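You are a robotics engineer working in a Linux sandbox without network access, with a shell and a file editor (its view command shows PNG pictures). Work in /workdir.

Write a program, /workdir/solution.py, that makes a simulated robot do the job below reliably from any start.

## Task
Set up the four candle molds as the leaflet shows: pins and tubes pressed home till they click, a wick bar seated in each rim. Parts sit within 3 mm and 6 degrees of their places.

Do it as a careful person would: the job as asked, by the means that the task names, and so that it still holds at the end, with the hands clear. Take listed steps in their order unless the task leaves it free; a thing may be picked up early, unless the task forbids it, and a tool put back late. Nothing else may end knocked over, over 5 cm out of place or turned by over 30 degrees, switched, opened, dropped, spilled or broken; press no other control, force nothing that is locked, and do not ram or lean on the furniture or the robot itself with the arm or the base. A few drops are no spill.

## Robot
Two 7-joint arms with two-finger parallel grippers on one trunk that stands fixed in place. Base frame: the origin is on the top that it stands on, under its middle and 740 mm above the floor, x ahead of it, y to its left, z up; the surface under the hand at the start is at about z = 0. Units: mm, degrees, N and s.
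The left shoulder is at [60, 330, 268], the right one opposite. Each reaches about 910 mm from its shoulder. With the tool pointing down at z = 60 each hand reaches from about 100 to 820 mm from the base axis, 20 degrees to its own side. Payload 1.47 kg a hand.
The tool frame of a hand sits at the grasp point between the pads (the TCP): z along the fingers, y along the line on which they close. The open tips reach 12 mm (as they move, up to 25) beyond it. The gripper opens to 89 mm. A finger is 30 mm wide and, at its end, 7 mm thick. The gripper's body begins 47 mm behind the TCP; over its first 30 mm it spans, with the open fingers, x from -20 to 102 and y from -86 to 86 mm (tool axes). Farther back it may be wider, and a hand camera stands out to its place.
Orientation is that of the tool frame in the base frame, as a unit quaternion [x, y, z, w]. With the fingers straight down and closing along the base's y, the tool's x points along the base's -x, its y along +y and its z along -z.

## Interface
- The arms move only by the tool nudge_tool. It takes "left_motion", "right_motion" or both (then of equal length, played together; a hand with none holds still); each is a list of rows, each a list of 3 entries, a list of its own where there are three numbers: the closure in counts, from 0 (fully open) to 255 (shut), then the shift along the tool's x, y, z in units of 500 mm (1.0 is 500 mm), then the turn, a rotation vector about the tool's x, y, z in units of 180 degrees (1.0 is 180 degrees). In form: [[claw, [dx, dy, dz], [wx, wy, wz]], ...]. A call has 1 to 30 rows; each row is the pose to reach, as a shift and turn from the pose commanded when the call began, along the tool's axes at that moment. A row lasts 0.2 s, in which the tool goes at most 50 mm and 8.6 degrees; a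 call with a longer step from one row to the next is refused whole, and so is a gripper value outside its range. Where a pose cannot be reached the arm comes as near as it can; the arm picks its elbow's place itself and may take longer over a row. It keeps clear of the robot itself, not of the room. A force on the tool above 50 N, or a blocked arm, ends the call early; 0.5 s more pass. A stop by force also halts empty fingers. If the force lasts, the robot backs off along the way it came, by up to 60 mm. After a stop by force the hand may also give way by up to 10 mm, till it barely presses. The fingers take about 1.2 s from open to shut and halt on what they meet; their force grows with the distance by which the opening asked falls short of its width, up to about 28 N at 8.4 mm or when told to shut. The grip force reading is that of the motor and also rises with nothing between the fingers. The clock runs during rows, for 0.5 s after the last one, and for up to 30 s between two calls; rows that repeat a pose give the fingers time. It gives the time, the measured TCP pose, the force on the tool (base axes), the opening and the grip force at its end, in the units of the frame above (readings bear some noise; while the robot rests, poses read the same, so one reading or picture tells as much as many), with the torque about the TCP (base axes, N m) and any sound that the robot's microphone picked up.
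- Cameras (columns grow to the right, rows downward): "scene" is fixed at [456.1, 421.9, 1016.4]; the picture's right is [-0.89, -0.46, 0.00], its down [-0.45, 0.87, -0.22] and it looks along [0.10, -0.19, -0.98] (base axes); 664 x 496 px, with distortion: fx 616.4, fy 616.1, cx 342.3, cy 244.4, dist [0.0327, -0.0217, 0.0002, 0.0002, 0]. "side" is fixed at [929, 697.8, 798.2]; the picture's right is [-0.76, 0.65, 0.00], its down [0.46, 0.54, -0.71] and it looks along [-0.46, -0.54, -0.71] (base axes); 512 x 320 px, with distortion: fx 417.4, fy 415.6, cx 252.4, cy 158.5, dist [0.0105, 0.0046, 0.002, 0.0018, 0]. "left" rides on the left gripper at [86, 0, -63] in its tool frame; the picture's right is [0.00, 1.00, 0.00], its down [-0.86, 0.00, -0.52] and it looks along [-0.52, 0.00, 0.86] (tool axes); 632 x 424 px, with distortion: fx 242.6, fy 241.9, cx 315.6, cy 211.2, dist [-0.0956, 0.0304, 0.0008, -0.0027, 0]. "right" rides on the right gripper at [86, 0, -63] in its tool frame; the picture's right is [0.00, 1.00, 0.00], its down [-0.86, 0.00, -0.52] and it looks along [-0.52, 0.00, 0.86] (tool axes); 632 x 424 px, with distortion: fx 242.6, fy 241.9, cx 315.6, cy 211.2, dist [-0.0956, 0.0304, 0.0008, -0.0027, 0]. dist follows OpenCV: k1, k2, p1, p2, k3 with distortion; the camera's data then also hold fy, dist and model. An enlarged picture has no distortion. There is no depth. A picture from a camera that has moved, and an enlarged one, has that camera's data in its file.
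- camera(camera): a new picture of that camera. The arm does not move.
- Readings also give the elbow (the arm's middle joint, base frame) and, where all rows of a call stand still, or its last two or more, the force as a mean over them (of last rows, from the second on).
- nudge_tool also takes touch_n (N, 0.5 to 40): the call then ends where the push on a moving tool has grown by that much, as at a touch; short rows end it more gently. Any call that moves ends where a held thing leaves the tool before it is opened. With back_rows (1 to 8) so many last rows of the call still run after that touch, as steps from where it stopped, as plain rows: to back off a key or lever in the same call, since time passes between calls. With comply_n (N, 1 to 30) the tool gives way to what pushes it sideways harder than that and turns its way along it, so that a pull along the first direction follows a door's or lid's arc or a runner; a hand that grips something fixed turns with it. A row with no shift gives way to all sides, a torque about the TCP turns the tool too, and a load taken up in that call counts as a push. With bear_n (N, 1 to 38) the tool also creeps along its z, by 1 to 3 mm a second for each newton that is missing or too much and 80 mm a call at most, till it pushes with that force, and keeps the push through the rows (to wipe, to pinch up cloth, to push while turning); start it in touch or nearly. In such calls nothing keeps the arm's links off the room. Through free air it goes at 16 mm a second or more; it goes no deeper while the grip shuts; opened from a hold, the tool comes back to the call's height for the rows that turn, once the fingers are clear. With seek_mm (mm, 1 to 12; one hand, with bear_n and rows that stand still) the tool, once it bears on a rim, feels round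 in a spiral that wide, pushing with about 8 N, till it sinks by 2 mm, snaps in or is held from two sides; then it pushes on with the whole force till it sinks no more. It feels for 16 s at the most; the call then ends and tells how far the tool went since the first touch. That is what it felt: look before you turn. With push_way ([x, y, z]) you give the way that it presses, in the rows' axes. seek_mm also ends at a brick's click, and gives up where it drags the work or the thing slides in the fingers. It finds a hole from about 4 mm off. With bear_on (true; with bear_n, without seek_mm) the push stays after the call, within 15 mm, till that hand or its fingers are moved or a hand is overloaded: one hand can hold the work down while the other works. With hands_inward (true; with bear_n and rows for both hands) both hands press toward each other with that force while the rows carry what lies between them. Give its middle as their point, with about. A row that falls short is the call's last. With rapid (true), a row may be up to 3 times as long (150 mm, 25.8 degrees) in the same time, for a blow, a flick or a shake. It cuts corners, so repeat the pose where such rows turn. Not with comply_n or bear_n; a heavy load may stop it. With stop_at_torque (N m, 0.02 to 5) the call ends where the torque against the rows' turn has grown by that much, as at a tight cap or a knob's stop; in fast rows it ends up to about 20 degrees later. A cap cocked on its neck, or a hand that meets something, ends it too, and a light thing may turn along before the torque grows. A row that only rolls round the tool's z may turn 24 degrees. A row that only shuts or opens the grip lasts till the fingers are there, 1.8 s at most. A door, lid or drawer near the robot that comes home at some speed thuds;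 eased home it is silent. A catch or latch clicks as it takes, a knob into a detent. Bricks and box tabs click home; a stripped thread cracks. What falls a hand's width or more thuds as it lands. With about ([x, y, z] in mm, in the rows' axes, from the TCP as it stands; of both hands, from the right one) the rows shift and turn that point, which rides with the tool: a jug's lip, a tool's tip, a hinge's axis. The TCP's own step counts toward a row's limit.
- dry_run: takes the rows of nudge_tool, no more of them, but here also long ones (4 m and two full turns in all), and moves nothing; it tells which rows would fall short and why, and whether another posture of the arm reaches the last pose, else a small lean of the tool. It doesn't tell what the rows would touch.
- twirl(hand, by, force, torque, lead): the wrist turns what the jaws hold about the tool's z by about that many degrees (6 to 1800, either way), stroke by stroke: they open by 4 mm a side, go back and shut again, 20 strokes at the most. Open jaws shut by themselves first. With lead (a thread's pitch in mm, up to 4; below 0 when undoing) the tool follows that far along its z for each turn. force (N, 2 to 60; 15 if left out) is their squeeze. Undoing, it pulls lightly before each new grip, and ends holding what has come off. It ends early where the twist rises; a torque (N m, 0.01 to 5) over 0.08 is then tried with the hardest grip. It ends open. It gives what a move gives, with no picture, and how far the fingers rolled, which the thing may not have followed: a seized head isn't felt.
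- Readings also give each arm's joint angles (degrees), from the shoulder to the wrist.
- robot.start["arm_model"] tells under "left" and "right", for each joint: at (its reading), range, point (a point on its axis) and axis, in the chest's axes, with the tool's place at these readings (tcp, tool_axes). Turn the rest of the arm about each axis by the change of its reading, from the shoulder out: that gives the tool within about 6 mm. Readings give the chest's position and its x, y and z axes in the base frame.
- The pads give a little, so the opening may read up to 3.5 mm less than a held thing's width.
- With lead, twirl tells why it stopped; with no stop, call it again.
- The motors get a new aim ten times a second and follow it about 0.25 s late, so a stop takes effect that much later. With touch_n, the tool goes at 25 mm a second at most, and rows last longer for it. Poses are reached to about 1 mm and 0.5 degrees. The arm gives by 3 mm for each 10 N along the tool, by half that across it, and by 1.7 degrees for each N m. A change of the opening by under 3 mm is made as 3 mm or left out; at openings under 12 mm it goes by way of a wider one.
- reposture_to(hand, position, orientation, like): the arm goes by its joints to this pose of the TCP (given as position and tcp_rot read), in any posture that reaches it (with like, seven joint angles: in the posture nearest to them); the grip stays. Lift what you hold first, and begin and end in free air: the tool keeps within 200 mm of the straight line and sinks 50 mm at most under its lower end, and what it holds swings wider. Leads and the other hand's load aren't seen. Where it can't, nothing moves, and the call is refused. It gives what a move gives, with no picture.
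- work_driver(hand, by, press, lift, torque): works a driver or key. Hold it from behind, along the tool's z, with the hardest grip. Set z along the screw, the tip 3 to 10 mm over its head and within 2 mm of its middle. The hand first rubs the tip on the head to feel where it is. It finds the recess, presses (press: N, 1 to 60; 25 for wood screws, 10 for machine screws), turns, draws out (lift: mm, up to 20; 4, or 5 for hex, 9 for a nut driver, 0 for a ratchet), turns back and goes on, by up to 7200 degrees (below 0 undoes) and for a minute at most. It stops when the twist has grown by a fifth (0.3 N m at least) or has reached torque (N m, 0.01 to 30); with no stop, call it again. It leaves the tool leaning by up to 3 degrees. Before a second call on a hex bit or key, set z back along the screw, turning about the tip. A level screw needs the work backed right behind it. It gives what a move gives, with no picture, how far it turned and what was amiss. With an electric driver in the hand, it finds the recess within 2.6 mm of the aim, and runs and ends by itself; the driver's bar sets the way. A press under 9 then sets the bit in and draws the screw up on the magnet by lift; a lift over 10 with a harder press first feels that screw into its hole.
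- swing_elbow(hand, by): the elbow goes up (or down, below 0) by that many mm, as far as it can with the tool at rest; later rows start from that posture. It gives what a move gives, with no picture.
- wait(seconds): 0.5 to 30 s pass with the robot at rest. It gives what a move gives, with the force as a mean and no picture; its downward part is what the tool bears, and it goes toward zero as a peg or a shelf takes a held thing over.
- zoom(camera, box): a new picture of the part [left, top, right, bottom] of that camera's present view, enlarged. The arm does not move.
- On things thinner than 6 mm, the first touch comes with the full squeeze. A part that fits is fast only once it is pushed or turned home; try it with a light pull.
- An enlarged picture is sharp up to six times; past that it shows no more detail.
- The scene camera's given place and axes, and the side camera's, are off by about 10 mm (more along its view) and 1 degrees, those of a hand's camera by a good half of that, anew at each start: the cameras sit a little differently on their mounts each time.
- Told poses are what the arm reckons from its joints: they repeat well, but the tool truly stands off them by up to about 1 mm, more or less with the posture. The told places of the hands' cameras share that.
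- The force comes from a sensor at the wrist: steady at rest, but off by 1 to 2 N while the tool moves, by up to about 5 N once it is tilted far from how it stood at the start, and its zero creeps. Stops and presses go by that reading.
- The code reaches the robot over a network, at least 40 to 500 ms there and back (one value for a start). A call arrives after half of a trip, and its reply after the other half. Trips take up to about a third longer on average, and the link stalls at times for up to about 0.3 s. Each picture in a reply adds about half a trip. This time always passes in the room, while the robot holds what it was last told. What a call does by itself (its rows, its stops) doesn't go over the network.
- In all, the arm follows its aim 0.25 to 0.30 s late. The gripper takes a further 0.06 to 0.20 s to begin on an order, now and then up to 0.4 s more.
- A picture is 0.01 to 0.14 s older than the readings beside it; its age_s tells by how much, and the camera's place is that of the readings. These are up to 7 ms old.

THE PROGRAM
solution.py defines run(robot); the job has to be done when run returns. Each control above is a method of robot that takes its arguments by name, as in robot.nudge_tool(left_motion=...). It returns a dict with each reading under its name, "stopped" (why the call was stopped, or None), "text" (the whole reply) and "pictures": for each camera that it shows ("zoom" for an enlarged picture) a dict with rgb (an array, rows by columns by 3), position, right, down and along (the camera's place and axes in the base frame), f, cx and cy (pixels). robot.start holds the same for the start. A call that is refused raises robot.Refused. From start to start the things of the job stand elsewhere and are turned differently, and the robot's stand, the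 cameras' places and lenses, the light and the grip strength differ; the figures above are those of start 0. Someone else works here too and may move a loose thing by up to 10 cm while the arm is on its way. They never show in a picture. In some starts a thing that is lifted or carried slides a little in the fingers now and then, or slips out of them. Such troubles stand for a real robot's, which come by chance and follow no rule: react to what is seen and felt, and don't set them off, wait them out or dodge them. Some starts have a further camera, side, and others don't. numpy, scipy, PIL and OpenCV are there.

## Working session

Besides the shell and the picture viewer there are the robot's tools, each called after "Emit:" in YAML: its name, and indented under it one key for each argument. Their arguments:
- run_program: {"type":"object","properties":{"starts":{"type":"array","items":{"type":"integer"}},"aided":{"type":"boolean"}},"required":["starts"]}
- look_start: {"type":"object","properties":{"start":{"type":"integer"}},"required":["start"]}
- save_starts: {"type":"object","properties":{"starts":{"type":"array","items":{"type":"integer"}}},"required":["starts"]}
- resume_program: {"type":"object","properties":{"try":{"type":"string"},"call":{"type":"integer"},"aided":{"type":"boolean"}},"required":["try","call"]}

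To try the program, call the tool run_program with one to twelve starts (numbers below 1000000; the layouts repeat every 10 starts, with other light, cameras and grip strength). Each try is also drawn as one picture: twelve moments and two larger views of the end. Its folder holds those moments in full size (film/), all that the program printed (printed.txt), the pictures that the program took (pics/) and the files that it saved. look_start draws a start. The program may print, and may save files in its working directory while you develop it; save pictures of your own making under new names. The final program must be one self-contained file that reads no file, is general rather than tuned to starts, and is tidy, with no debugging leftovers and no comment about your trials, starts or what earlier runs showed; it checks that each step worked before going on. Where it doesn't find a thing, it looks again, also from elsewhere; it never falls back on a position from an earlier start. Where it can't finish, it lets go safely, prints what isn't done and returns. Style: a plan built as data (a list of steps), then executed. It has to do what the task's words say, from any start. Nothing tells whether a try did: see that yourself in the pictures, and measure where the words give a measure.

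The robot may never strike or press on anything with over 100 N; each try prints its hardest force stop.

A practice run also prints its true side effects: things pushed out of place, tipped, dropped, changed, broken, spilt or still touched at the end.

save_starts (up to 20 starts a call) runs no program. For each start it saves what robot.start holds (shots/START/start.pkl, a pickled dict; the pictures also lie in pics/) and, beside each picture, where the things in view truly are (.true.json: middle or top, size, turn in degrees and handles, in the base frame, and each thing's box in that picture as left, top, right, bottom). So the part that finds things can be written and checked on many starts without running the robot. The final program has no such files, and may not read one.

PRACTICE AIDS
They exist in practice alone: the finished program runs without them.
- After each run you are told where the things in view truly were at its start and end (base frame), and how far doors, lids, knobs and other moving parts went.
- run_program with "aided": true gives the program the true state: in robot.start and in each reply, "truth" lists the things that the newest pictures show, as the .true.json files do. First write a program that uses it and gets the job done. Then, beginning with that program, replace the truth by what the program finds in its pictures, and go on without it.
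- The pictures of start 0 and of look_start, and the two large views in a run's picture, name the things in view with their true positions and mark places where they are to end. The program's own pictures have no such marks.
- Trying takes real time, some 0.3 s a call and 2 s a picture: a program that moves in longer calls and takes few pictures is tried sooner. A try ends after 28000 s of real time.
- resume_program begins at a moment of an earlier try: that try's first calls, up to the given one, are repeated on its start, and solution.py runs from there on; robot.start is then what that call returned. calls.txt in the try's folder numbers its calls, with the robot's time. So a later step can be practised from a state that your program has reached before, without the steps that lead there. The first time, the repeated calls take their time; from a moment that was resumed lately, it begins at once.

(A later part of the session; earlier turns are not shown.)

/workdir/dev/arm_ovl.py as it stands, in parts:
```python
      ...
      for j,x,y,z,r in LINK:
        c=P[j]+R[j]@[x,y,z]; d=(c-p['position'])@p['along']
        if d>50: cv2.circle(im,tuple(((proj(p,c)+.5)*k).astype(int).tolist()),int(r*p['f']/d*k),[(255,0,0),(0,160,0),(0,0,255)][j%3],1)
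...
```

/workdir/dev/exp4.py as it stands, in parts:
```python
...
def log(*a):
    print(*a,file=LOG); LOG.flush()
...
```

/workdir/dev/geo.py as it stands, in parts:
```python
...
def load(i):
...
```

View /workdir/dev/a.png

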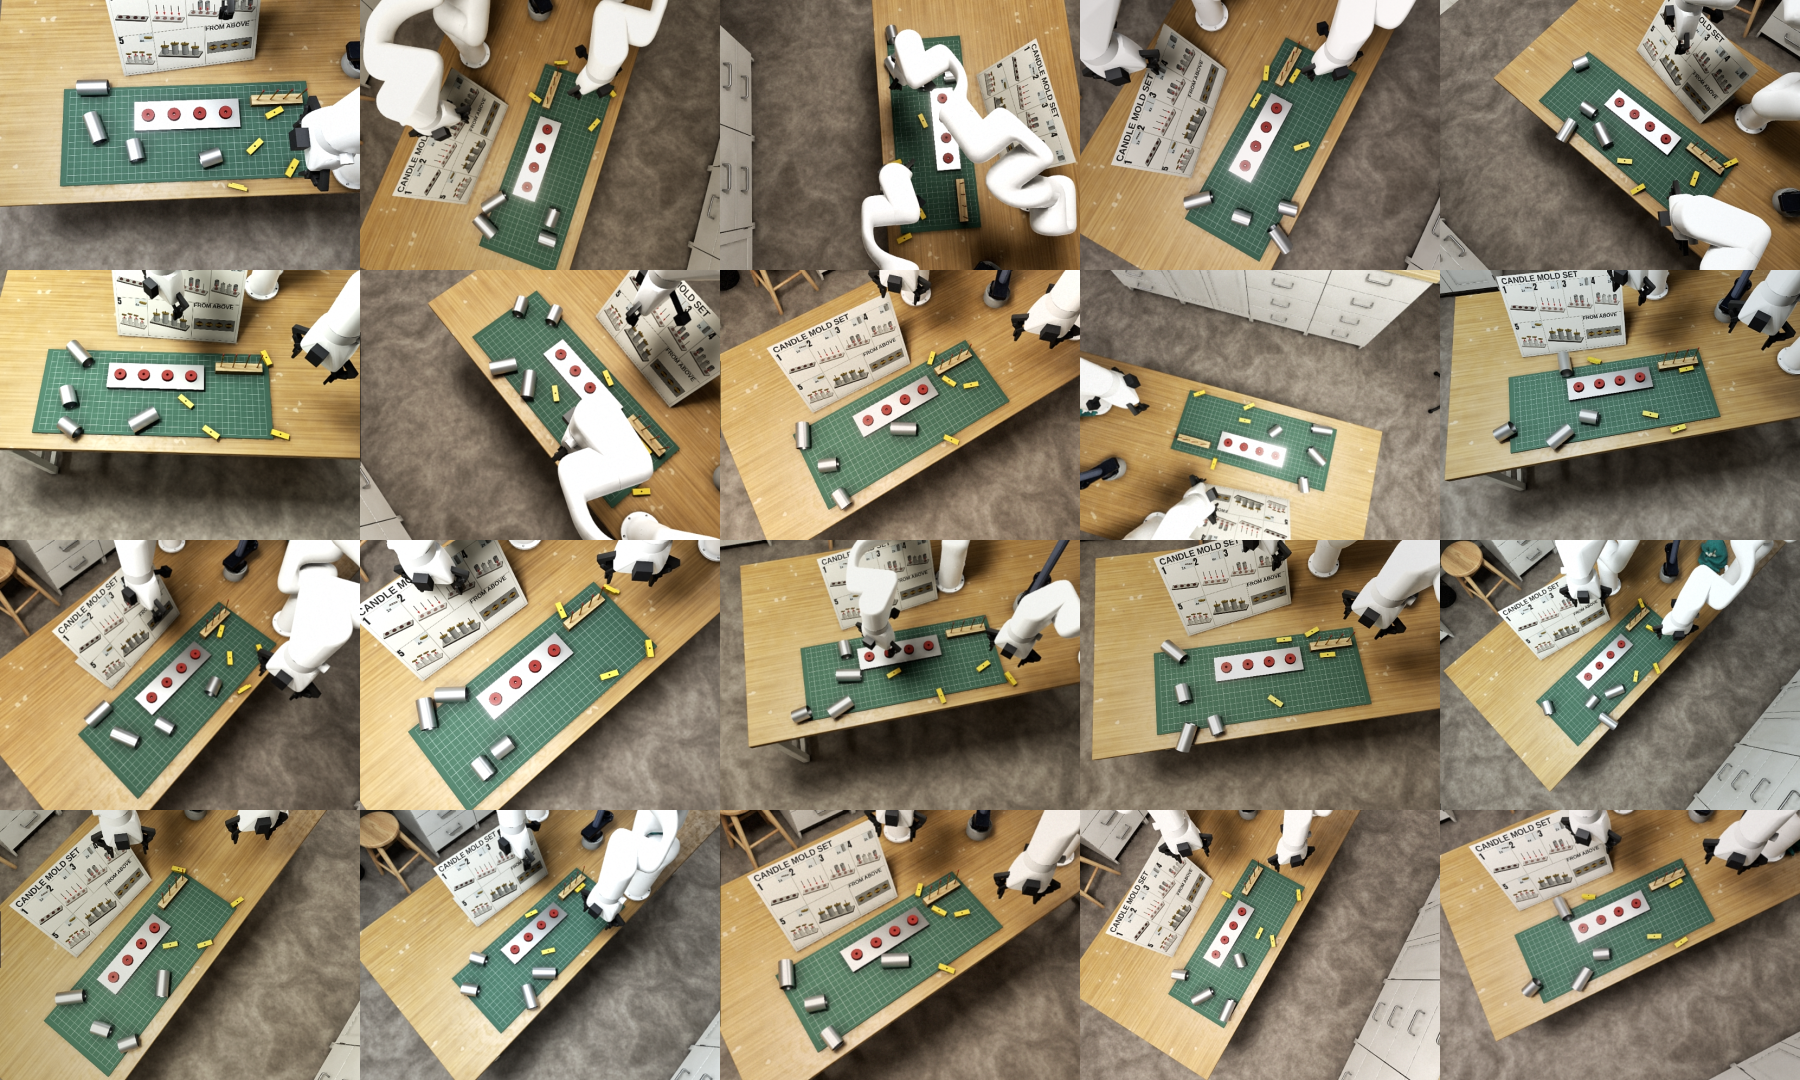

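```bash
cd /workdir/dev/src; cat > 10_geometry.py <<'E'
"""Sets up the four candle molds: pins, tall tubes, short tubes, then wick bars.

Poses are 4 x 4 matrices in the base frame; lengths are mm and angles degrees.
"""
import itertools
from functools import cached_property

import cv2
import numpy as np
from scipy import ndimage
from scipy.optimize import least_squares
from scipy.spatial.transform import Rotation

RANDOM = np.random.default_rng(1)


class Setback(Exception):
    """An attempt did not work out; the step may look again and retry."""


# ---------------------------------------------------------------- geometry

def frame(position=(0, 0, 0), axes=np.eye(3)):
    pose = np.eye(4)
    pose[:3, :3], pose[:3, 3] = axes, position
    return pose


def shift(x=0.0, y=0.0, z=0.0):
    return frame((x, y, z))


def turn(axis, angle):
    """A turn about x, y or z; an array of angles gives an array of poses."""
    i, j = {"x": (1, 2), "y": (2, 0), "z": (0, 1)}[axis]
    angle = np.radians(angle)
    pose = np.tile(np.eye(4), np.shape(angle) + (1, 1))
    pose[..., i, i] = pose[..., j, j] = np.cos(angle)
    pose[..., j, i] = np.sin(angle)
    pose[..., i, j] = -np.sin(angle)
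    return pose


def place(pose, points):
    """The points, given in the pose's frame, in the frame around it."""
    return points @ pose[..., :3, :3].swapaxes(-1, -2) + pose[..., None, :3, 3]


def displaced(pose, change, axes=np.eye(3)):
    """The pose shifted by change[:3] and turned by change[3:], both along the given axes."""
    change = np.asarray(change, float)
    result = np.tile(pose, change.shape[:-1] + (1, 1))
    spin = Rotation.from_rotvec(change[..., 3:] @ axes.T, degrees=True).as_matrix()
    result[..., :3, :3] = spin @ pose[:3, :3]
    result[..., :3, 3] += change[..., :3] @ axes.T
    return result


def difference(start, end):
    """The shift and the rotation vector, in base axes, that lead from start to end."""
    spin = Rotation.from_matrix(end[:3, :3] @ start[:3, :3].T).as_rotvec(degrees=True)
    return np.r_[end[:3, 3] - start[:3, 3], spin]


def raised(pose, height):
    return shift(z=height) @ pose


def heading(vector):
    return np.degrees(np.arctan2(vector[1], vector[0]))


def lean(vector):
    """The angle between a unit vector and straight up."""
    return np.degrees(np.arccos(np.clip(vector[2], -1, 1)))


norm = np.linalg.norm
inverse = np.linalg.inv
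DOWNWARD = turn("y", 180)


class Solid:
    """A box, or a cylinder along its z, with a round bore along its z if one is given."""

    def __init__(self, pose, half, cylinder=False, bore=0.0):
        self.pose, self.half = pose, np.array(half, float)
        self.cylinder, self.bore = cylinder, bore

    def at(self, pose):
        return Solid(pose @ self.pose, self.half, self.cylinder, self.bore)

    def local(self, points):
        return (points - self.pose[:3, 3]) @ self.pose[:3, :3]

    @cached_property
    def top(self):
        return self.pose[2, 3] + np.abs(self.pose[2, :3]) @ self.half

    def distance(self, points):
        """The signed distance of the points from the surface."""
        x, y, z = np.moveaxis(np.abs(self.local(points)), -1, 0)
        if self.cylinder:
            x = np.hypot(x, y) - self.half[0]
            y = np.minimum(x, 0)
        else:
            x, y = x - self.half[0], y - self.half[1]
        z = z - self.half[2]
        outside = np.sqrt(np.maximum(x, 0) ** 2 + np.maximum(y, 0) ** 2 + np.maximum(z, 0) ** 2)
        return outside + np.minimum(np.maximum(np.maximum(x, y), z), 0)

    def hides(self, points, eye, growth=0.0):
        """Which of the points the solid hides from the eye."""
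        start, half = self.local(points), np.maximum(self.half + growth, 0.01)
        way = self.local(eye) - start + 1e-9
        near, far = (-half * np.sign(way) - start) / way, (half * np.sign(way) - start) / way
        near, far = np.maximum(near.max(-1), 0), np.minimum(far.min(-1), 1)
        if self.cylinder:
            square = (way[..., :2] ** 2).sum(-1)
            closest = np.clip(-(start[..., :2] * way[..., :2]).sum(-1) / square, near, far)
            return (near < far) & (norm(start[..., :2] + closest[..., None] * way[..., :2], axis=-1) < half[0])
        return near < far

    def edges(self, eye, spacing):
        """Points on the edges and on the outline seen from the eye, with their directions."""
        points, ways = [], []

        def line(middle, axis):
            count = max(2, round(2 * self.half[axis] / spacing))
            along = ((np.arange(count) + 0.5) / count * 2 - 1) * self.half[axis]
            ways.append(np.tile(np.eye(3)[axis], (count, 1)))
            points.append(middle + along[:, None] * ways[-1])

        def circle(radius, z):
            angle = np.linspace(0, 2 * np.pi, max(10, round(2 * np.pi * radius / spacing)), endpoint=False)
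            points.append(np.c_[radius * np.cos(angle), radius * np.sin(angle), z + 0 * angle])
            ways.append(np.c_[-np.sin(angle), np.cos(angle), 0 * angle])

        eye, radius = self.local(eye), self.half[0]
        if self.bore:
            circle(self.bore, np.copysign(self.half[2], eye[2]))
        if self.cylinder:
            circle(radius, self.half[2])
            circle(radius, -self.half[2])
            if np.hypot(*eye[:2]) > radius:
                for side in (1, -1):
                    angle = np.arctan2(eye[1], eye[0]) + side * np.arccos(radius / np.hypot(*eye[:2]))
                    line(radius * np.array([np.cos(angle), np.sin(angle), 0]), 2)
        else:
            for axis, a, b in itertools.product(range(3), (1, -1), (1, -1)):
                line(self.half * np.roll([0, a, b], axis), axis)
        return place(self.pose, np.vstack(points)), np.vstack(ways) @ self.pose[:3, :3].T


def box(middle, size, bore=0.0):
    return Solid(frame(middle), np.divide(size, 2), bore=bore)


def cylinder(radius, low, high, x=0.0, y=0.0, bore=0.0):
    return Solid(shift(x, y, (low + high) / 2), (radius, radius, (high - low) / 2), True, bore)


# ---------------------------------------------------------------- the kit

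class Shape:
    """What a thing looks like: its solids, and how densely its edges are sampled."""

    def __init__(self, name, spacing, *solids):
        self.name, self.spacing, self.solids = name, spacing, solids
        self.length = 2 * solids[0].half[2]


class Thing:
    """A shape at a pose. Once a part is in its mold, slot tells which."""

    def __init__(self, shape, pose):
        self.shape, self.pose, self.slot = shape, pose, None

    @property
    def middle(self):
        return self.pose[:3, 3]

    @property
    def solids(self):
        return [solid.at(self.pose) for solid in self.shape.solids]


MAT_TOP, PLATE_TOP, BASE_TOP = 8.0, 24.0, 36.0
SLOTS = (-117.0, -39.0, 39.0, 117.0)
PIN_HOLES = [(u, -84.0) for u in (-215.0, -255.0, -295.0, -335.0)]
TUBE_RADIUS, BAR_WIDTH = 23.0, 18.0

PIN = Shape("wick pin", 4, cylinder(2, -57.5, 57.5))
TALL = Shape("tall tube", 4, cylinder(TUBE_RADIUS, -45, 45, bore=20))
SHORT = Shape("short tube", 4, cylinder(TUBE_RADIUS, -30, 30, bore=20))
BAR = Shape("wick bar", 2.5, box((0, 0, 2), (56, BAR_WIDTH, 10), bore=3), box((0, 0, -5), (36, BAR_WIDTH, 4)))
BASE = Shape("base", 3, cylinder(19, PLATE_TOP, BASE_TOP, bore=4.5))
RACK = Shape("rack", 7, *(cylinder(19, PLATE_TOP + 0.3, BASE_TOP, x=u) for u in SLOTS),
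             box((0, 0, 16), (320, 90, 16)))
BOARD = Shape("board", 12, box((0, 0, 4), (760, 300, MAT_TOP)), box((-275, -84, 21), (160, 30, 26)))
LEAFLET = Shape("leaflet", 12, Solid(shift(0, 28.5, 132.5) @ turn("x", 27), (210, 1.5, 149)))
TUBES = (TALL, SHORT)
E
cat > 20_vision.py <<'E'


# ---------------------------------------------------------------- vision

class View:
    """A picture with its camera. fix corrects the told pose; blockers are solids in the way."""

    def __init__(self, picture, fix=np.eye(4), blockers=()):
        self.rgb = cv2.GaussianBlur(picture["rgb"].astype("f4"), (0, 0), 0.7)
        axes = Rotation.from_matrix(np.c_[picture["right"], picture["down"], picture["along"]])
        self.told, self.fix = frame(picture["position"], axes.as_matrix()), fix
        self.focal = np.array([picture["f"], picture.get("fy", picture["f"])])
        self.centre = np.array([picture["cx"], picture["cy"]])
        self.lens = np.array(picture.get("dist", np.zeros(5)), float)
        self.size = np.array(self.rgb.shape[1::-1])
        self.blockers, self.fields = list(blockers), {}

    @property
    def pose(self):
        return self.told @ self.fix

    @property
    def eye(self):
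        return self.pose[:3, 3]

    def project(self, points):
        pose = self.pose
        x, y, z = np.moveaxis((points - pose[:3, 3]) @ pose[:3, :3], -1, 0)
        x, y = x / np.maximum(z, 1), y / np.maximum(z, 1)
        k1, k2, p1, p2, k3 = self.lens
        square = np.minimum(x * x + y * y, 5)
        gain = 1 + square * (k1 + square * (k2 + square * k3))
        bent = (x * gain + 2 * p1 * x * y + p2 * (square + 2 * x * x),
                y * gain + 2 * p2 * x * y + p1 * (square + 2 * y * y))
        return np.stack(bent, -1) * self.focal + self.centre

    def rays(self, pixels):
        lens = np.array([[self.focal[0], 0, self.centre[0]], [0, self.focal[1], self.centre[1]], [0, 0, 1]])
        flat = cv2.undistortPoints(np.array(pixels, float).reshape(-1, 1, 2), lens, self.lens)[:, 0]
        rays = np.c_[flat, np.ones(len(flat))] @ self.pose[:3, :3].T
        return rays / norm(rays, axis=1, keepdims=True)

    def scale(self, point):
        """Pixels to the millimetre at a point."""
        return self.focal[0] / norm(point - self.eye)

    def shows(self, points, others=()):
        pixels, eye = self.project(points), self.eye
        shown = ((pixels > 2) & (pixels < self.size - 3)).all(-1)
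        for solid in [*self.blockers, *others]:
            shown[shown] = ~solid.hides(points[shown], eye, -0.2)
        return shown

    def sample(self, image, pixels):
        column, row = np.moveaxis(np.clip(pixels + 0.5, 0, self.size - 1).astype(int), -1, 0)
        return image[row, column]

    @cached_property
    def slopes(self):
        """The gradient of each colour's logarithm, which shadows leave unchanged."""
        level = np.log(self.rgb + 25)
        return [cv2.Sobel(level, cv2.CV_32F, *order, scale=1 / 8) for order in ((1, 0), (0, 1))]

    def field(self, blur):
        """The direction of edges as a vector at twice their angle, of length 1 on a clear edge."""
        if blur not in self.fields:
            x, y = self.slopes
            xx, xy, yy = (x * x).mean(2), (x * y).mean(2), (y * y).mean(2)
            field = np.dstack([yy - xx, -2 * xy]) / (xx + yy + 0.025 ** 2)[..., None]
            self.fields[blur] = cv2.GaussianBlur(field, (0, 0), blur)
        return self.fields[blur]

    def colour(self, name):
        """For each pixel, from 0 to 1, how well it has that colour."""
        if name not in self.fields:
            red, green, blue = np.moveaxis(self.rgb / (self.rgb.sum(2, keepdims=True) + 20), -1, 0)
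            lit = self.rgb.sum(2) / 60 - 1
            cues = {"green": [(green - red) / 0.05 - 0.4, (green - blue) / 0.02 + 0.5],
                    "red": [(red - green - 2 * np.abs(green - blue)) / 0.1 - 1],
                    "yellow": [(green - blue - 0.7 * (red - green)) / 0.05 - 2.2, (red - green) / 0.02 + 2],
                    "grey": [2 - (red - blue) / 0.05, 2 - (green - red) / 0.03, lit]}[name]
            self.fields[name] = np.clip(np.min(cues, 0), 0, 1)
        return self.fields[name]


class Outline:
    """The edges of a shape that one view should show, in the shape's own frame."""

    def __init__(self, shape, pose, view, others):
        eye = place(inverse(pose), view.eye[None])[0]
        points, ways = [], []
        for solid in shape.solids:
            edge, way = solid.edges(eye, shape.spacing)
            hidden = np.any([other.hides(edge, eye, -0.25 if other is solid else 0.2)
                             for other in shape.solids], 0)
            points.append(edge[~hidden])
            ways.append(way[~hidden])
        points, ways = np.vstack(points), np.vstack(ways)
        shown = view.shows(place(pose, points), others)
        self.view, self.points, self.ways = view, points[shown], ways[shown]
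        self.share = shown.mean()

    def drawn(self, pose):
        """The pixels of the edge points, and the edges' directions there."""
        pixels = self.view.project(place(pose, self.points))
        along = self.view.project(place(pose, self.points + self.ways)) - pixels
        return pixels, along / (norm(along, axis=-1, keepdims=True) + 1e-9)

    def agreement(self, pose, blur):
        """For each point, from -1 to 1, how well the picture has an edge like it."""
        pixels, along = self.drawn(pose)
        field, x, y = self.view.sample(self.view.field(blur), pixels), along[..., 0], along[..., 1]
        return field[..., 0] * (x * x - y * y) + field[..., 1] * 2 * x * y

    def match(self, pose, reach):
        """Looks for each edge within so many pixels; returns the misfit as a function of the pose."""
        pixels, along = self.drawn(pose)
        normal = np.c_[-along[:, 1], along[:, 0]]
        offsets = np.linspace(-reach - 1, reach + 1, 31)
        spots = (pixels[:, None] + offsets[:, None] * normal[:, None]).astype("f4")
        slope = sum(cv2.remap(image, spots, None, cv2.INTER_CUBIC) * normal[:, axis, None, None]
                    for axis, image in enumerate(self.view.slopes))
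        strength = norm(slope, axis=2)
        before, peak, after = strength[:, :-2], strength[:, 1:-1], strength[:, 2:]
        merit = (peak >= before) * (peak > after) * peak / (peak + 0.05) / (1 + (offsets[1:-1] / reach) ** 2)
        best = np.arange(len(pixels)), merit.argmax(1)
        between = (after - before)[best] / np.maximum(2 * (2 * peak - before - after)[best], 1e-6)
        found = offsets[1:-1][best[1]] + np.clip(between, -0.5, 0.5) * (offsets[1] - offsets[0])
        target = (pixels * normal).sum(1) + found
        weight = (merit[best] > 0) * peak[best] / (peak[best] + 0.03)
        return lambda at: weight * ((self.view.project(place(at, self.points)) * normal).sum(-1) - target)


def outlines(shape, pose, views, others=()):
    drawn = [Outline(shape, pose, view, others) for view in views]
    return [outline for outline in drawn if outline.share > 0.25 and len(outline.points) > 8]


def agreement(drawn, pose, blur=0.6):
    if not drawn:
        return 0.0
    return np.concatenate([outline.agreement(pose, blur) for outline in drawn], -1).mean(-1)


def polished(drawn, pose, change, spread, axes, reaches):
    """Robust least squares on the edges, with the spread as a prior on the change of pose."""
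    probes = np.vstack([np.zeros(6), np.eye(6) * 0.05])
    for reach in reaches:
        misfits = [outline.match(displaced(pose, change, axes), reach) for outline in drawn]
        for _ in range(3):
            poses = displaced(pose, change + probes, axes)
            errors = np.concatenate([misfit(poses) for misfit in misfits], -1)
            slope = (errors[1:] - errors[0]).T / 0.05
            weight = 0.3 / (1 + (errors[0] / max(0.5, reach / 4)) ** 2)
            normal = slope.T @ (slope * weight[:, None]) + np.diag(spread ** -2.0)
            change = change - np.linalg.solve(normal, slope.T @ (weight * errors[0]) + change / spread ** 2)
    return change


def fit(shape, pose, views, spread, others=(), axes=np.eye(3), tries=4):
    """The pose near the given one at which the shape's edges agree best with the views, and how well."""
    spread = np.maximum(spread, 1e-3)
    drawn = outlines(shape, pose, views, others)
    if not drawn:
        return pose, 0.0
    pixels = spread[:3].max() * max(outline.view.scale(pose[:3, 3]) for outline in drawn)
    blur = 1.5 if pixels < 10 else 3 if pixels < 30 else 5
    changes = RANDOM.normal(size=(500, 6)) * spread
    for step in (0.35, 0.15, None):
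        merit = agreement(drawn, displaced(pose, changes, axes), blur)
        changes = changes[np.argsort(-merit)]
        if step:
            changes = np.repeat(changes[:25], 10, 0) + RANDOM.normal(size=(250, 6)) * spread * step
    starts = [np.zeros(6)]
    for change in changes[:60]:
        if len(starts) < tries and all(norm((change - start) / spread) > 0.6 for start in starts[1:]):
            starts.append(change)
    results = []
    for change in starts:
        for reaches in ((2 * blur, blur + 1), (2.5, 1.5)):
            drawn = outlines(shape, displaced(pose, change, axes), views, others)
            if drawn:
                change = polished(drawn, pose, change, spread, axes, reaches)
        found = displaced(pose, change, axes)
        results.append((found, float(agreement(drawn, found)) - 0.002 * norm(change / spread) ** 2))
    return max(results, key=lambda result: result[1])


class Map:
    """How much of a colour the views show on a level rectangle, cell by cell."""

    def __init__(self, views, colour, pose, half, cell, others=()):
        self.pose, self.cell = pose, cell
        x, y = np.meshgrid(*(np.arange(-size, size + 1, cell) for size in half))
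        self.points = place(pose, np.c_[x.ravel(), y.ravel(), 0 * x.ravel()])
        total, count = np.zeros(x.size), np.zeros(x.size)
        for view in views:
            shown = view.shows(self.points, others)
            total[shown] += view.sample(view.colour(colour), view.project(self.points[shown]))
            count += shown
        self.value = (total / np.maximum(count, 1)).reshape(x.shape).astype("f4")

    def oblongs(self, length, width, count):
        """The poses, x along the length, of the best oblongs of that colour."""
        reach = np.hypot(length, width) / 2 + 10
        x, y = np.meshgrid(*[np.arange(-round(reach / self.cell), round(reach / self.cell) + 1) * self.cell] * 2)
        angles, responses = np.arange(0, 180, 12), []
        for angle in np.radians(angles):
            beyond = np.maximum(np.abs(x * np.cos(angle) + y * np.sin(angle)) - length / 2,
                                np.abs(y * np.cos(angle) - x * np.sin(angle)) - width / 2)
            inside, rim = beyond < 0, (beyond > 2) & (beyond < 9)
            responses.append(cv2.filter2D(self.value, -1, inside / inside.sum() - 0.8 * rim / rim.sum()))
        best, which = np.max(responses, 0), np.argmax(responses, 0).ravel()
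        return [frame(self.points[i], self.pose[:3, :3]) @ turn("z", angles[which[i]])
                for i in peaks(best, round(width * 0.8 / self.cell), 0.2, count)]


def peaks(image, size, least, count):
    """The flat indices of the highest local maxima."""
    found = np.flatnonzero((image == ndimage.maximum_filter(image, size)) & (image > least))
    return found[np.argsort(-image.ravel()[found])][:count]
E
cat > ../build.sh <<'E'
cd /workdir; cat dev/src/*.py > dev/sol.py
E
cat > ../tv.py <<'E'
import sys,pickle,json,time; sys.path.insert(0,'/workdir/dev')
from sol import *
from PIL import Image
np.set_printoptions(precision=1,suppress=True,linewidth=170)
def draw(view,items,k=1,crop=None):
    im=cv2.resize(view.rgb,None,fx=k,fy=k,interpolation=cv2.INTER_CUBIC).clip(0,255).astype('u1')
    for shape,pose,*col in items:
        o=Outline(shape,pose,view,())
        for p in view.project(place(pose,o.points)): cv2.circle(im,tuple(((p+.5)*k*8-4).astype(int).tolist()),8,col[0] if col else (255,0,255),-1,cv2.LINE_AA,3)
    return im
def sheet(ims,cols,w,out='/workdir/dev/a.png'):
    ims=[cv2.resize(i,(w,round(i.shape[0]*w/i.shape[1])),interpolation=cv2.INTER_AREA) for i in ims]; h=max(i.shape[0] for i in ims)
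    o=np.zeros((h*((len(ims)+cols-1)//cols),w*cols,3),'u1')
    for n,i in enumerate(ims): o[h*(n//cols):h*(n//cols)+i.shape[0],w*(n%cols):w*(n%cols+1)]=i
    Image.fromarray(o).save(out)
E
cd /workdir; sh dev/build.sh; cat > dev/t2.py <<'E'
from tv import *
ims=[]
for i,c in [(21,'right'),(28,'scene'),(33,'right'),(26,'left'),(4,'left'),(13,'scene'),(35,'right'),(8,'right')]:
    v=View(pickle.load(open(f'shots/{i}/start.pkl','rb'))['pictures'][c])
    o=sum(v.colour(n)[...,None]*np.array(k) for n,k in [('green',(0,110,0)),('red',(255,0,0)),('yellow',(255,255,0)),('grey',(130,130,255))])
    ims+=[v.rgb.astype('u1')[:424],o.clip(0,255).astype('u1')[:424]]
sheet(ims,4,450)
E
python3 dev/t2.py
```

```text
(no output)
```

View /workdir/dev/a.png

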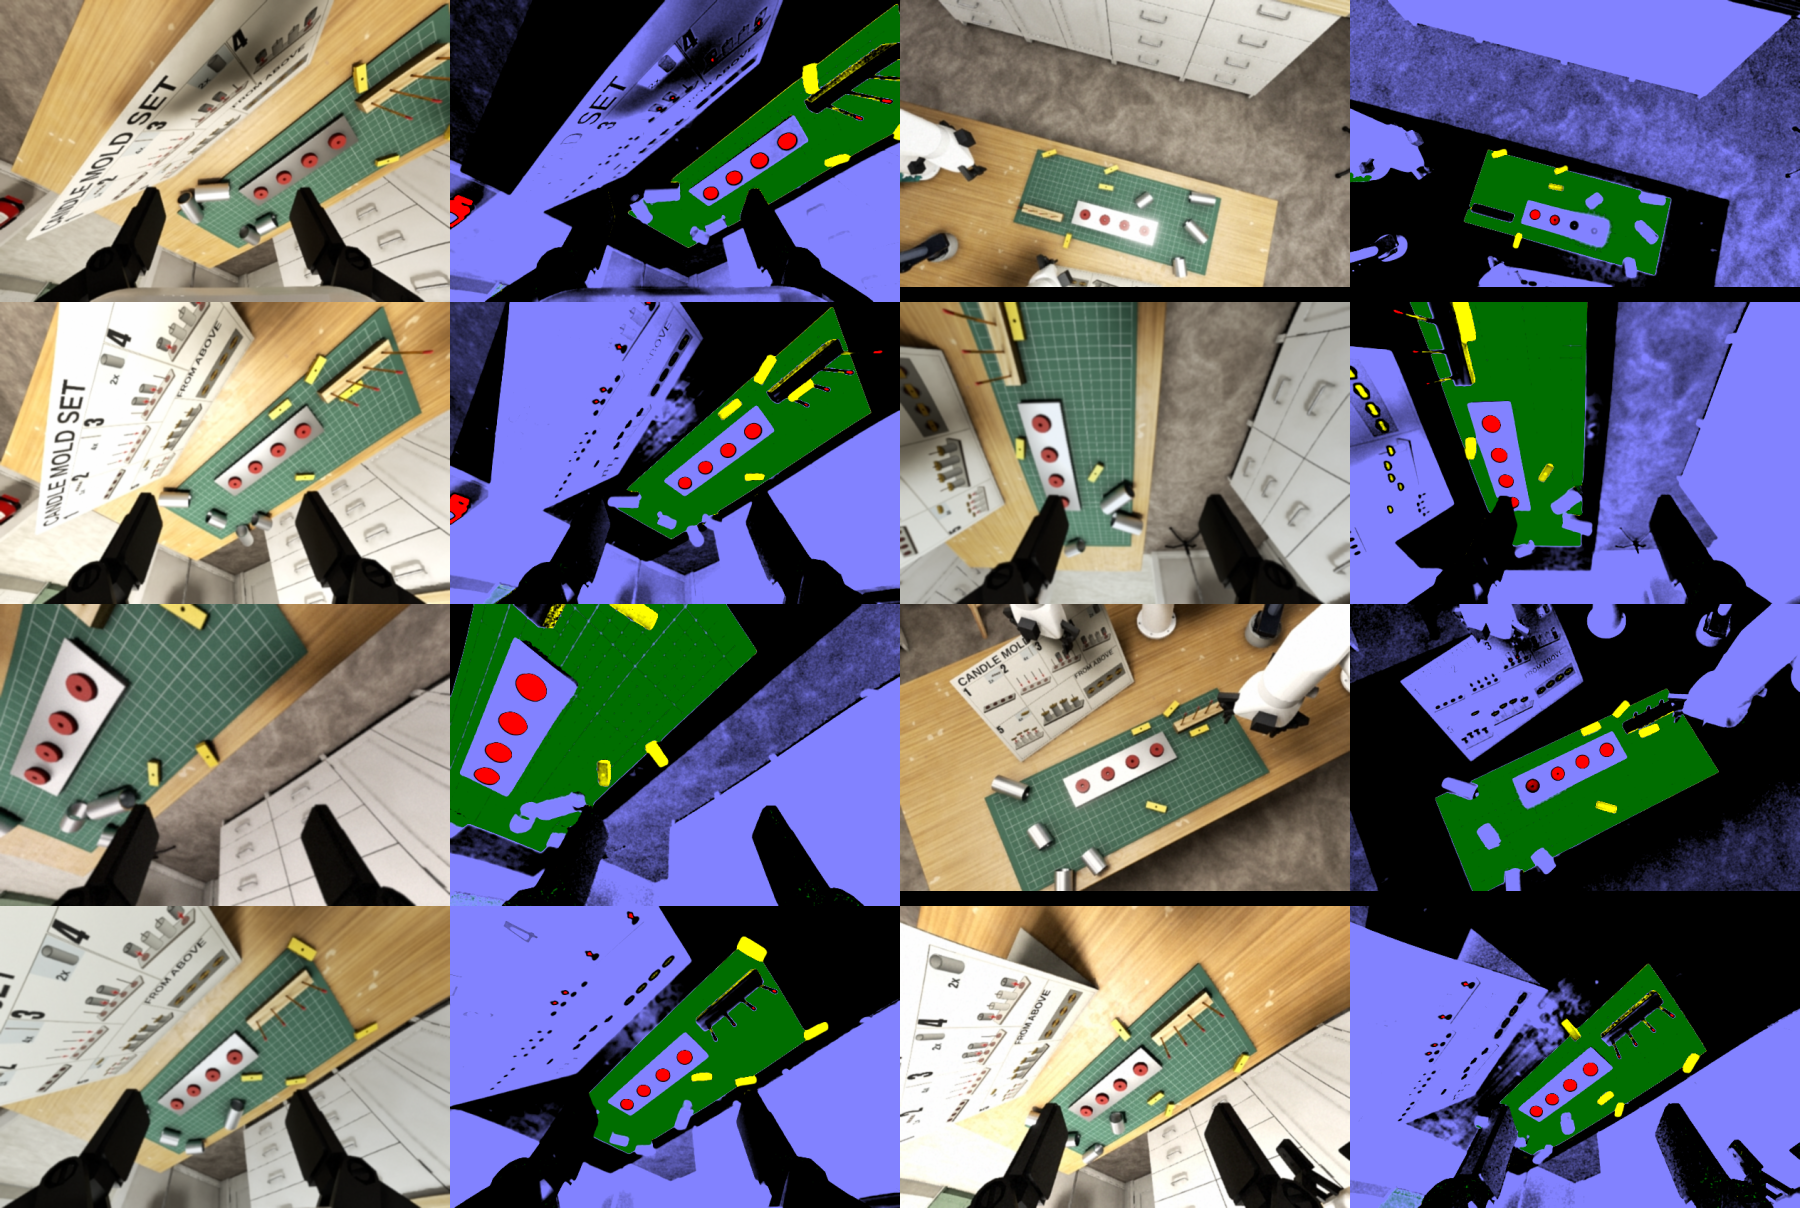

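```bash
cd /workdir/dev/src; cat > 30_arm.py <<'E'


# ---------------------------------------------------------------- the arm's model

LOWEST = np.array([-175.0, -116, -175, -3, -175, -95, -175])
HIGHEST = np.array([175.0, 118, 175, 181, 175, 178, 175])
EASY_POSTURE = np.array([0.0, 0, 0, 90, 0, 70, 0])
LINK_OFFSETS = np.array([[0, 0, 0], [0, 0, 0], [52.5, 0, 293], [-77.5, 0, 342.5],
                         [0, 0, 0], [-76, 0, 97], [0, 0, 149.8]])
# Balls that cover the links: joint, x, y, z, radius.
LINK_BALLS = np.array([
    (0, 0, 0, -205, 60), (0, 0, 0, -135, 58), (0, 0, 0, -65, 60), (0, 0, 5, 0, 58),
    (1, 0, -45, 0, 56), (1, 0, -84, 0, 52), (1, 0, -86, 60, 46), (1, 0, -75, 115, 46), (1, 0, -10, 145, 52),
    (2, 0, 0, 195, 48), (2, 25, -10, 245, 44), (2, 52.5, -10, 293, 50),
    (3, 0, 30, 0, 48), (3, 0, 68, 0, 46), (3, -35, 68, 45, 44), (3, -65, 62, 90, 44), (3, -77.5, 5, 105, 48),
    (4, 0, 0, -170, 46), (4, 0, 30, -110, 34), (4, 0, 58, -55, 34), (4, 0, 55, 0, 42),
    (5, 0, -5, 0, 44), (5, -40, 0, 0, 44), (5, -76, 0, -20, 46), (5, -76, 0, 30, 44), (5, -76, 0, 85, 46)])
FINGER_BALLS = 12


def fingertip(opening):
    """How far the tips reach beyond the TCP."""
    return float(np.interp(opening, [0, 25, 46, 60, 75, 89], [24.3, 24.5, 23, 20.5, 17, 12]))


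def hand_balls(opening):
    """Balls that cover the gripper, in the tool frame: those of the pads first."""
    tip, half = fingertip(opening), opening / 2
    pads = [ball for x, y in itertools.product((1, -1), (1, -1)) for ball in (
        (11 * x, y * (half + 4.5), tip - 4.5, 4.7), (8 * x, y * (half + 8), tip - 17, 8.5),
        (8 * x, y * (half + 8), tip - 33, 8.5))]
    body = [ball for y in (1, -1) for ball in (
        (0, y * (half + 14), tip - 52, 16), (0, y * (half / 2 + 47), tip - 80, 19),
        (0, y * 22, -82, 34), (0, y * 22, -120, 36))]
    return np.array(pads + body + [(-45, 0, -98, 24), (96, 0, -85, 27), (55, 0, -112, 15)])


def hand_solids(opening):
    """What of the gripper gets into its own camera's view, in the tool frame."""
    tip, half = fingertip(opening), opening / 2
    fingers = [solid for y in (1, -1) for solid in (
        box((0, y * (half + 5), tip - 21), (32, 10, 44)), box((0, y * (half + 10), tip - 30), (30, 16, 46)),
        box((0, y * (half + 22), tip - 62), (32, 34, 48)), box((0, y * (half / 2 + 45), tip - 80), (34, 56, 44)))]
    return fingers + [box((0, 0, -100), (60, 120, 108))]


def load_balls(shape, grip):
    """Balls that cover a held part, in the tool frame."""
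    half = shape.solids[0].half
    axis, radius = (0, 10.0) if shape is BAR else (2, half[0] + 2)
    along = np.linspace(-1, 1, 5)[:, None] * (half[axis] - 0.4 * radius) * np.eye(3)[axis]
    return np.c_[place(grip, along), np.full(5, radius)]


def gap(balls, radii, obstacles):
    """The least distance between each set of balls and the obstacles, counted up to 60 mm."""
    least = np.full(balls.shape[:-1], 60.0)
    radii = np.broadcast_to(radii, least.shape)
    bottom = balls[..., 2] - radii
    for solid in obstacles:
        low = bottom < solid.top + 30
        least[low] = np.minimum(least[low], solid.distance(balls[low]) - radii[low])
    return least.min(-1)


class Arm:
    """The kinematics of one arm. Postures are arrays of seven joint readings."""

    def __init__(self, side):
        self.side = side
        self.shoulder = np.array([60.0, 330.0 if side == "left" else -330.0, 268.0])
        self.signs = np.array([-1.0, 1, -1, 1, -1, 1, -1]) if side == "left" else np.ones(7)

    def frames(self, postures):
        """The frames of the seven joints, then the tool's."""
        angles, pose, frames = np.asarray(postures) * self.signs, frame(self.shoulder), []
        for joint, offset in enumerate(LINK_OFFSETS):
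            frames.append(pose @ turn("zy"[joint % 2], angles[..., joint]))
            pose = frames[-1] @ frame(offset)
        return np.stack(frames + [pose @ turn("z", 180)], -3)

    def tool(self, postures):
        return self.frames(postures)[..., 7, :, :]

    def postures(self, pose):
        """The postures that put the tool at a pose, for each few degrees of the last joint."""
        last = np.arange(-171.0, 172, 3) * self.signs[6]
        wrist = pose @ turn("z", 180) @ frame(-LINK_OFFSETS[6]) @ turn("z", -last) @ frame(-LINK_OFFSETS[5])
        reach = wrist[:, :3, 3] - self.shoulder
        upper, lower = LINK_OFFSETS[2], LINK_OFFSETS[3]
        bend = ((reach ** 2).sum(1) - upper @ upper - lower @ lower) / (2 * norm(upper) * norm(lower))
        near = np.abs(bend) <= 1
        last, wrist, reach = last[near], wrist[near, :3, :3], reach[near]
        fourth = np.degrees(np.arccos(bend[near]) + np.arctan2(*upper[::2]) - np.arctan2(*lower[::2]))
        span = upper + turn("y", fourth)[:, :3, :3] @ lower
        slant = np.degrees(np.arctan2(span[:, 0], span[:, 2]))
        reach = reach / norm(reach, axis=1, keepdims=True)
        hinge = (wrist[:, :, 1] * reach).sum(1)
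        across = wrist[:, :, 1] - hinge[:, None] * reach
        size = norm(across, axis=1) + 1e-9
        across, swing = across / size[:, None], -hinge / (np.tan(np.radians(fourth - slant)) * size)
        found = []
        for elbow, shoulder in itertools.product((1, -1), (1, -1)):
            sideways = elbow * np.sqrt(np.clip(1 - swing ** 2, 0, 1))
            x = swing[:, None] * across + sideways[:, None] * np.cross(reach, across)
            third = np.stack([x, np.cross(reach, x), reach], -1) @ turn("y", -slant)[:, :3, :3]
            rest = (third @ turn("y", fourth)[:, :3, :3]).swapaxes(1, 2) @ wrist
            angles = np.degrees([
                np.arctan2(shoulder * third[:, 1, 2], shoulder * third[:, 0, 2]),
                shoulder * np.arccos(np.clip(third[:, 2, 2], -1, 1)),
                np.arctan2(shoulder * third[:, 2, 1], -shoulder * third[:, 2, 0]), np.radians(fourth),
                np.arctan2(-rest[:, 0, 1], rest[:, 1, 1]), np.arctan2(-rest[:, 2, 0], rest[:, 2, 2]),
                np.radians(last)]).T * self.signs
            found.append(angles[np.abs(swing) <= 1])
        found = np.vstack(found)
        return found[self.slack(found) > 0]

    @staticmethod
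    def slack(postures):
        """How far the postures stay from the joints' limits, and from an elbow folded shut."""
        return np.minimum(np.minimum(postures - LOWEST, HIGHEST - postures).min(-1) - 4, 168 - postures[..., 3])

    def follow(self, postures, pose, steps=4):
        """The postures that a straight move of the tool to a pose ends in, and which of them get there."""
        for left in [*range(steps, 0, -1), 1, 1]:
            frames = self.frames(postures)
            tool, axes = frames[:, 7], np.stack([frames[:, j, :3, 2 - j % 2] for j in range(7)], 1)
            axes = axes * self.signs[:, None]
            jacobian = np.concatenate([np.cross(axes, tool[:, None, :3, 3] - frames[:, :7, :3, 3]), axes * 200], 2)
            spin = Rotation.from_matrix(pose[..., :3, :3] @ tool[:, :3, :3].swapaxes(1, 2)).as_rotvec()
            error = np.c_[pose[..., :3, 3] - tool[:, :3, 3], spin * 200]
            effort = np.linalg.solve(jacobian.swapaxes(1, 2) @ jacobian + np.eye(6), error[..., None] / left)
            postures = postures + np.degrees(jacobian @ effort)[..., 0]
        return postures, (norm(error, axis=1) < 1) & (self.slack(postures) > 0)

    def balls(self, postures, tool_balls):
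        frames = self.frames(postures)
        links = frames[..., LINK_BALLS[:, 0].astype(int), :3, :]
        centres = np.einsum("...ij,...j->...i", links[..., :3], LINK_BALLS[:, 1:4]) + links[..., 3]
        return (np.concatenate([centres, place(frames[..., 7, :, :], tool_balls[:, :3])], -2),
                np.r_[LINK_BALLS[:, 4], tool_balls[:, 3]])

    def clearance(self, postures, tool_balls, obstacles):
        """The room to spare, after a margin that is wide for the links and slim for the pads."""
        balls, radii = self.balls(postures, tool_balls)
        links = len(LINK_BALLS)
        margins = np.r_[np.full(links, 10.0), np.zeros(FINGER_BALLS), np.full(len(tool_balls) - FINGER_BALLS, 4.0)]
        room = gap(balls[..., 4:, :], (radii + margins)[4:], obstacles)
        for inner, outer in ((slice(0, 12), slice(19, None)), (slice(12, 19), slice(links + FINGER_BALLS, None))):
            apart = norm(balls[..., inner, None, :] - balls[..., None, outer, :], axis=-1)
            room = np.minimum(room, (apart - radii[inner, None] - radii[outer] - 12).min((-1, -2)))
        return room

    def route(self, start, end, tool_balls, obstacles):
        """Postures that lead from start to end with straight, free lines between them."""
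        ends = np.array([start, end])
        needed = np.minimum(self.clearance(ends, tool_balls, obstacles) - 2, 12)

        def free(path):
            legs = [np.linspace(a, b, int(np.abs(b - a).max() / 2) + 2) for a, b in zip(path, path[1:])]
            postures = np.vstack(legs)
            away = np.abs(postures[:, None] - ends).max(2)
            least = np.minimum((needed + 0.3 * away).min(1), 12)
            return all((self.clearance(postures[part], tool_balls, obstacles) > least[part]).all()
                       for part in (slice(None, None, 5), slice(None)))

        def length(path):
            return norm(np.diff(path, axis=0), axis=1).sum()

        if free(ends):
            return [end]
        exits = [[start], [end]]
        for height, which in itertools.product((40, 90, 160, 260), (0, 1)):
            higher, reached = self.follow(ends[[which]], raised(self.tool(ends[which]), height), 8)
            if reached[0] and free([ends[which], higher[0]]):
                exits[which].append(higher[0])
        for scatter in (0, 10, 20, 30, 45, 60, 60, 80):
            paths = []
            for first, last in itertools.product(*exits) if not scatter else zip(
                    *(RANDOM.choice(choices, 60) for choices in exits)):
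                vias = np.linspace(first, last, RANDOM.integers(3, 5))[1:-1]
                vias = np.clip(vias + RANDOM.normal(size=vias.shape) * scatter, LOWEST + 8, HIGHEST - 15)
                paths.append([start, first, *vias, last, end])
            for path in sorted(paths, key=length):
                if free(path):
                    for index in range(len(path) - 2, 0, -1):
                        if free([path[index - 1], path[index + 1]]):
                            del path[index]
                    return path[1:]
        raise Setback("no free way for the arm")
E
cat > 25_finding.py <<'E'


# ---------------------------------------------------------------- finding things

def face_fit(views, colour, face, poses, spread):
    """The pose, starting from the given ones, at which a flat face has a colour and its surround lacks it."""
    thin = face.half.argmin()
    grid = np.insert(np.array(list(itertools.product(np.linspace(-1, 1, 9), repeat=2))), thin, 0, axis=1)
    border = grid[np.abs(grid).max(1) == 1]
    inside = place(face.pose, np.vstack([grid * (face.half - 12), border * (face.half - 12)]))
    outside = place(face.pose, np.vstack([border * (face.half + 12), border * (face.half + 40)]))
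    points = np.vstack([inside, outside])
    weights = np.r_[np.full(len(inside), 1 / len(inside)), np.full(len(outside), -0.6 / len(outside))]
    for narrowing in (1, 0.5, 0.25, 0.1):
        poses = np.concatenate([displaced(pose, RANDOM.normal(size=(40, 6)) * spread * narrowing) for pose in poses])
        placed, merit = place(poses, points), 0
        for view in views:
            pixels = view.project(placed)
            seen = view.sample(view.open, pixels)
            merit = merit + ((view.sample(view.colour(colour), pixels) - 0.5) * seen) @ weights
        poses = poses[np.argsort(-merit)[:8]]
    return poses[0], merit.max()


def find_board(views):
    """The board's pose, with its x along it, and how sure that is. Its two ends are not yet told apart."""
    guesses = Map(views, "green", shift(500, 0, MAT_TOP), (600, 800), 12).oblongs(760, 300, 1)
    if not guesses:
        return None, 0.0
    return face_fit(views, "green", BOARD.solids[0], [raised(guesses[0], -MAT_TOP)] * 8, [40, 40, 0, 0, 0, 8])


def find_leaflet(views, board):
    """The leaflet stands beside one of the board's long sides and faces it."""
    guesses = [board @ turn("z", side) @ shift(along, -310) for side in (0, 180) for along in range(-250, 251, 50)]
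    return face_fit(views, "grey", LEAFLET.solids[0], guesses, [35, 35, 0, 0, 0, 13])
E
python3 - <<'E'
import re
p='20_vision.py'; s=open(p).read()
s=s.replace('''"""A picture with its camera. fix corrects the told pose; blockers are solids in the way."""

    def __init__(self, picture, fix=np.eye(4), blockers=()):''','''"""A picture with its camera. fix corrects the told pose; blockers are the robot's solids in the way."""

    def __init__(self, picture, fix=np.eye(4), blockers=()):''')
s=s.replace('''        self.blockers, self.fields = list(blockers), {}
''','''        self.fields = {}
        self.open = np.pad(np.ones(self.size[::-1] - 6, "u1"), 3)
        for solid in blockers:
            self.mask(solid)

    def mask(self, solid):
        corners = np.array(list(itertools.product((1, 0, -1), repeat=3))) * solid.half
        corners = place(solid.pose, corners)
        ahead = corners[place(inverse(self.pose), corners)[:, 2] > 15]
        if len(ahead) > 2:
            cv2.fillConvexPoly(self.open, cv2.convexHull(self.project(ahead).round().astype("i4")), 0)
''')
s=s.replace('''        pixels, eye = self.project(points), self.eye
        shown = ((pixels > 2) & (pixels < self.size - 3)).all(-1)
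        for solid in [*self.blockers, *others]:
''','''        shown, eye = self.sample(self.open, self.project(points)) > 0, self.eye
        for solid in others:
''')
s=s.replace("(beyond > 2) & (beyond < 9)","(beyond > 2) & (beyond < 3 + width / 5)").replace("np.hypot(length, width) / 2 + 10","np.hypot(length, width) / 2 + 3 + width / 5")
open(p,'w').write(s)
E
cd /workdir; sh dev/build.sh; cat >> dev/tv.py <<'E'
def truthof(i):
    import geo; return geo.load(i%10)
def start_views(s):
    V=[]
    blk={}
    for h in ('left','right'):
        a=Arm(h); b,r=a.balls(np.array(s[h+'_joint angles']),hand_balls(89)[FINGER_BALLS:]); blk[h]=[box(c,[1.7*k]*3) for c,k in zip(b,r)]
    for c,p in s['pictures'].items():
        B=[x for h in blk if h!=c for x in blk[h]]
        if c in blk: B+=[x.at(frame(s[c+'_position'],Rotation.from_quat(s[c+'_tcp_rot']).as_matrix())) for x in hand_solids(89)]+blk[c][:12]
        V.append(View(p,blockers=B))
    return V
E
cat > dev/t3.py <<'E'
from tv import *
for i in range(40):
    s=pickle.load(open(f'shots/{i}/start.pkl','rb')); t0=time.time(); V=start_views(s); T=truthof(i)
    if i==33: sheet([(v.rgb*(.4+.6*v.open[...,None])).astype('u1') for v in V],2,640)
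    if i%2: V=V[:3]
    b,mb=find_board(V); l,ml=find_leaflet(V,b)
    tb=[t for t in T if 'board' in t['name']][0]; tl=[t for t in T if 'leaflet' in t['name']][0]
    print(i,b[:2,3]-tb['centre'][:2],round((heading(b[:,0])-tb['yaw']+90)%180-90,1),round(mb,2),'|',l[:2,3]-tl['centre'][:2],round((heading(l[:,0])-tl['yaw']+180)%360-180,1),round(ml,2),round(time.time()-t0,1))
E
python3 dev/t3.py
```

```text
0 [ 3.1 -9.2] 0.2 1.57 | [  5.8 -16.7] -179.3 1.4 0.3
1 [ 0.  -3.3] 0.2 1.43 | [-1.   0.9] -180.0 1.29 0.2
2 [3.6 2.4] -0.3 1.68 | [  9.2 -15.7] 179.5 0.67 0.3
3 [-1.4  0.7] -1.6 1.2 | [-14.8  13.1] -179.6 0.98 0.2
4 [-19.4   7.1] -0.7 1.66 | [-19.6   5. ] -179.7 1.1 0.3
5 [16.5  4.5] 0.8 1.37 | [0.6 9.6] 179.9 1.0 0.2
6 [ 4.7 -7.9] -0.1 1.62 | [ -1.7 -18.3] 178.1 1.5 0.3
7 [ 13.2 -27. ] -0.7 1.31 | [ 11.9 -29.5] 177.5 1.19 0.2
8 [1.4 3.1] -0.3 1.54 | [-13.3 -29.1] -178.9 1.41 0.2
9 [-8.3 -6.3] 0.3 1.46 | [-13.4  -4.8] -179.3 0.94 0.2
10 [-8.1 -2.4] -0.5 1.54 | [ 4.1 -7.1] 179.6 1.47 0.2
11 [ -7.2 -11.5] -0.8 1.14 | [  0.5 -10.4] 179.1 1.06 0.2
12 [-6.8 -4.3] 0.4 1.46 | [649.3 266.9] -2.5 0.77 0.3
13 [ 4.  -0.9] -0.5 1.29 | [ 10.4 -10.4] -179.7 1.07 0.2
14 [-1.1 -1.6] 0.0 1.67 | [-1.2 -0.8] 178.8 0.9 0.3
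15 [-8.9 -1.2] 0.9 1.33 | [-8.8 -1.3] 179.5 1.08 0.2
16 [-9.7  6.7] -0.3 1.56 | [-2.6  1.5] -179.9 1.26 0.3
17 [  1.7 -10.2] -0.5 1.63 | [  5. -17.] -177.4 1.32 0.2
18 [-4.9  3.4] 0.2 1.83 | [-2.9 -2.4] 179.1 1.55 0.3
19 [ 2.8 -6.6] -1.1 1.51 | [  1.1 -13. ] -179.1 1.06 0.2
20 [-0.6 -7.1] 0.6 1.9 | [  4.6 -11. ] 179.7 1.92 0.3
21 [11.6 -0.9] 0.9 1.27 | [ 7.1 -2.2] 179.4 0.93 0.2
22 [ 4.3 -1.1] -0.8 1.18 | [  1.2 -31.2] -179.3 0.82 0.2
23 [ 7.7 -1.1] -1.2 1.47 | [-0.  -3.8] -179.3 1.19 0.2
24 [-13.9   5.2] -0.5 1.76 | [-6.6  1. ] -180.0 1.44 0.3
25 [ 4.6 -8.1] 0.1 1.42 | [-4.1 -2.6] -178.9 1.03 0.2
26 [21. 13.] -0.7 1.27 | [7.9 3. ] 177.5 1.13 0.3
27 [-4.2  3. ] -0.4 1.57 | [-9.   6.9] 178.5 1.44 0.2
28 [-10.    3.6] -0.3 2.07 | [-6.8  6. ] 179.2 1.45 0.3
29 [ 1.1 -6.2] 0.1 1.55 | [ 4.1 -4. ] -179.8 1.12 0.2
30 [2. 4.] -1.4 1.61 | [3.3 1. ] 179.5 1.41 0.3
31 [-6.7 -2.2] -0.6 1.35 | [-3.5 -0.8] -179.8 1.24 0.2
32 [-24.  -12.8] -0.1 1.53 | [-25.4 -16.1] -178.8 0.7 0.3
33 [-2.6 -4.3] 1.1 1.5 | [-2.1 -4.3] -179.4 1.06 0.7
34 [-9.   1.5] -0.3 1.81 | [  0.8 -24.5] 178.6 1.29 0.3
35 [  5.3 -11.8] -0.1 1.48 | [-2.5 -9.1] 178.6 1.31 0.2
36 [ -4.5 -15.7] 0.2 1.52 | [  1.4 -13.8] -178.9 1.51 0.3
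37 [ -3.  -14.4] 0.5 1.44 | [ -4.9 -19.6] -178.8 1.22 0.2
38 [0.3 8.2] 0.1 1.88 | [-1.1  3.6] 178.9 1.7 0.3
39 [14.4 -3.5] -0.6 1.43 | [17.6 -6.3] 177.8 1.14 0.2
```

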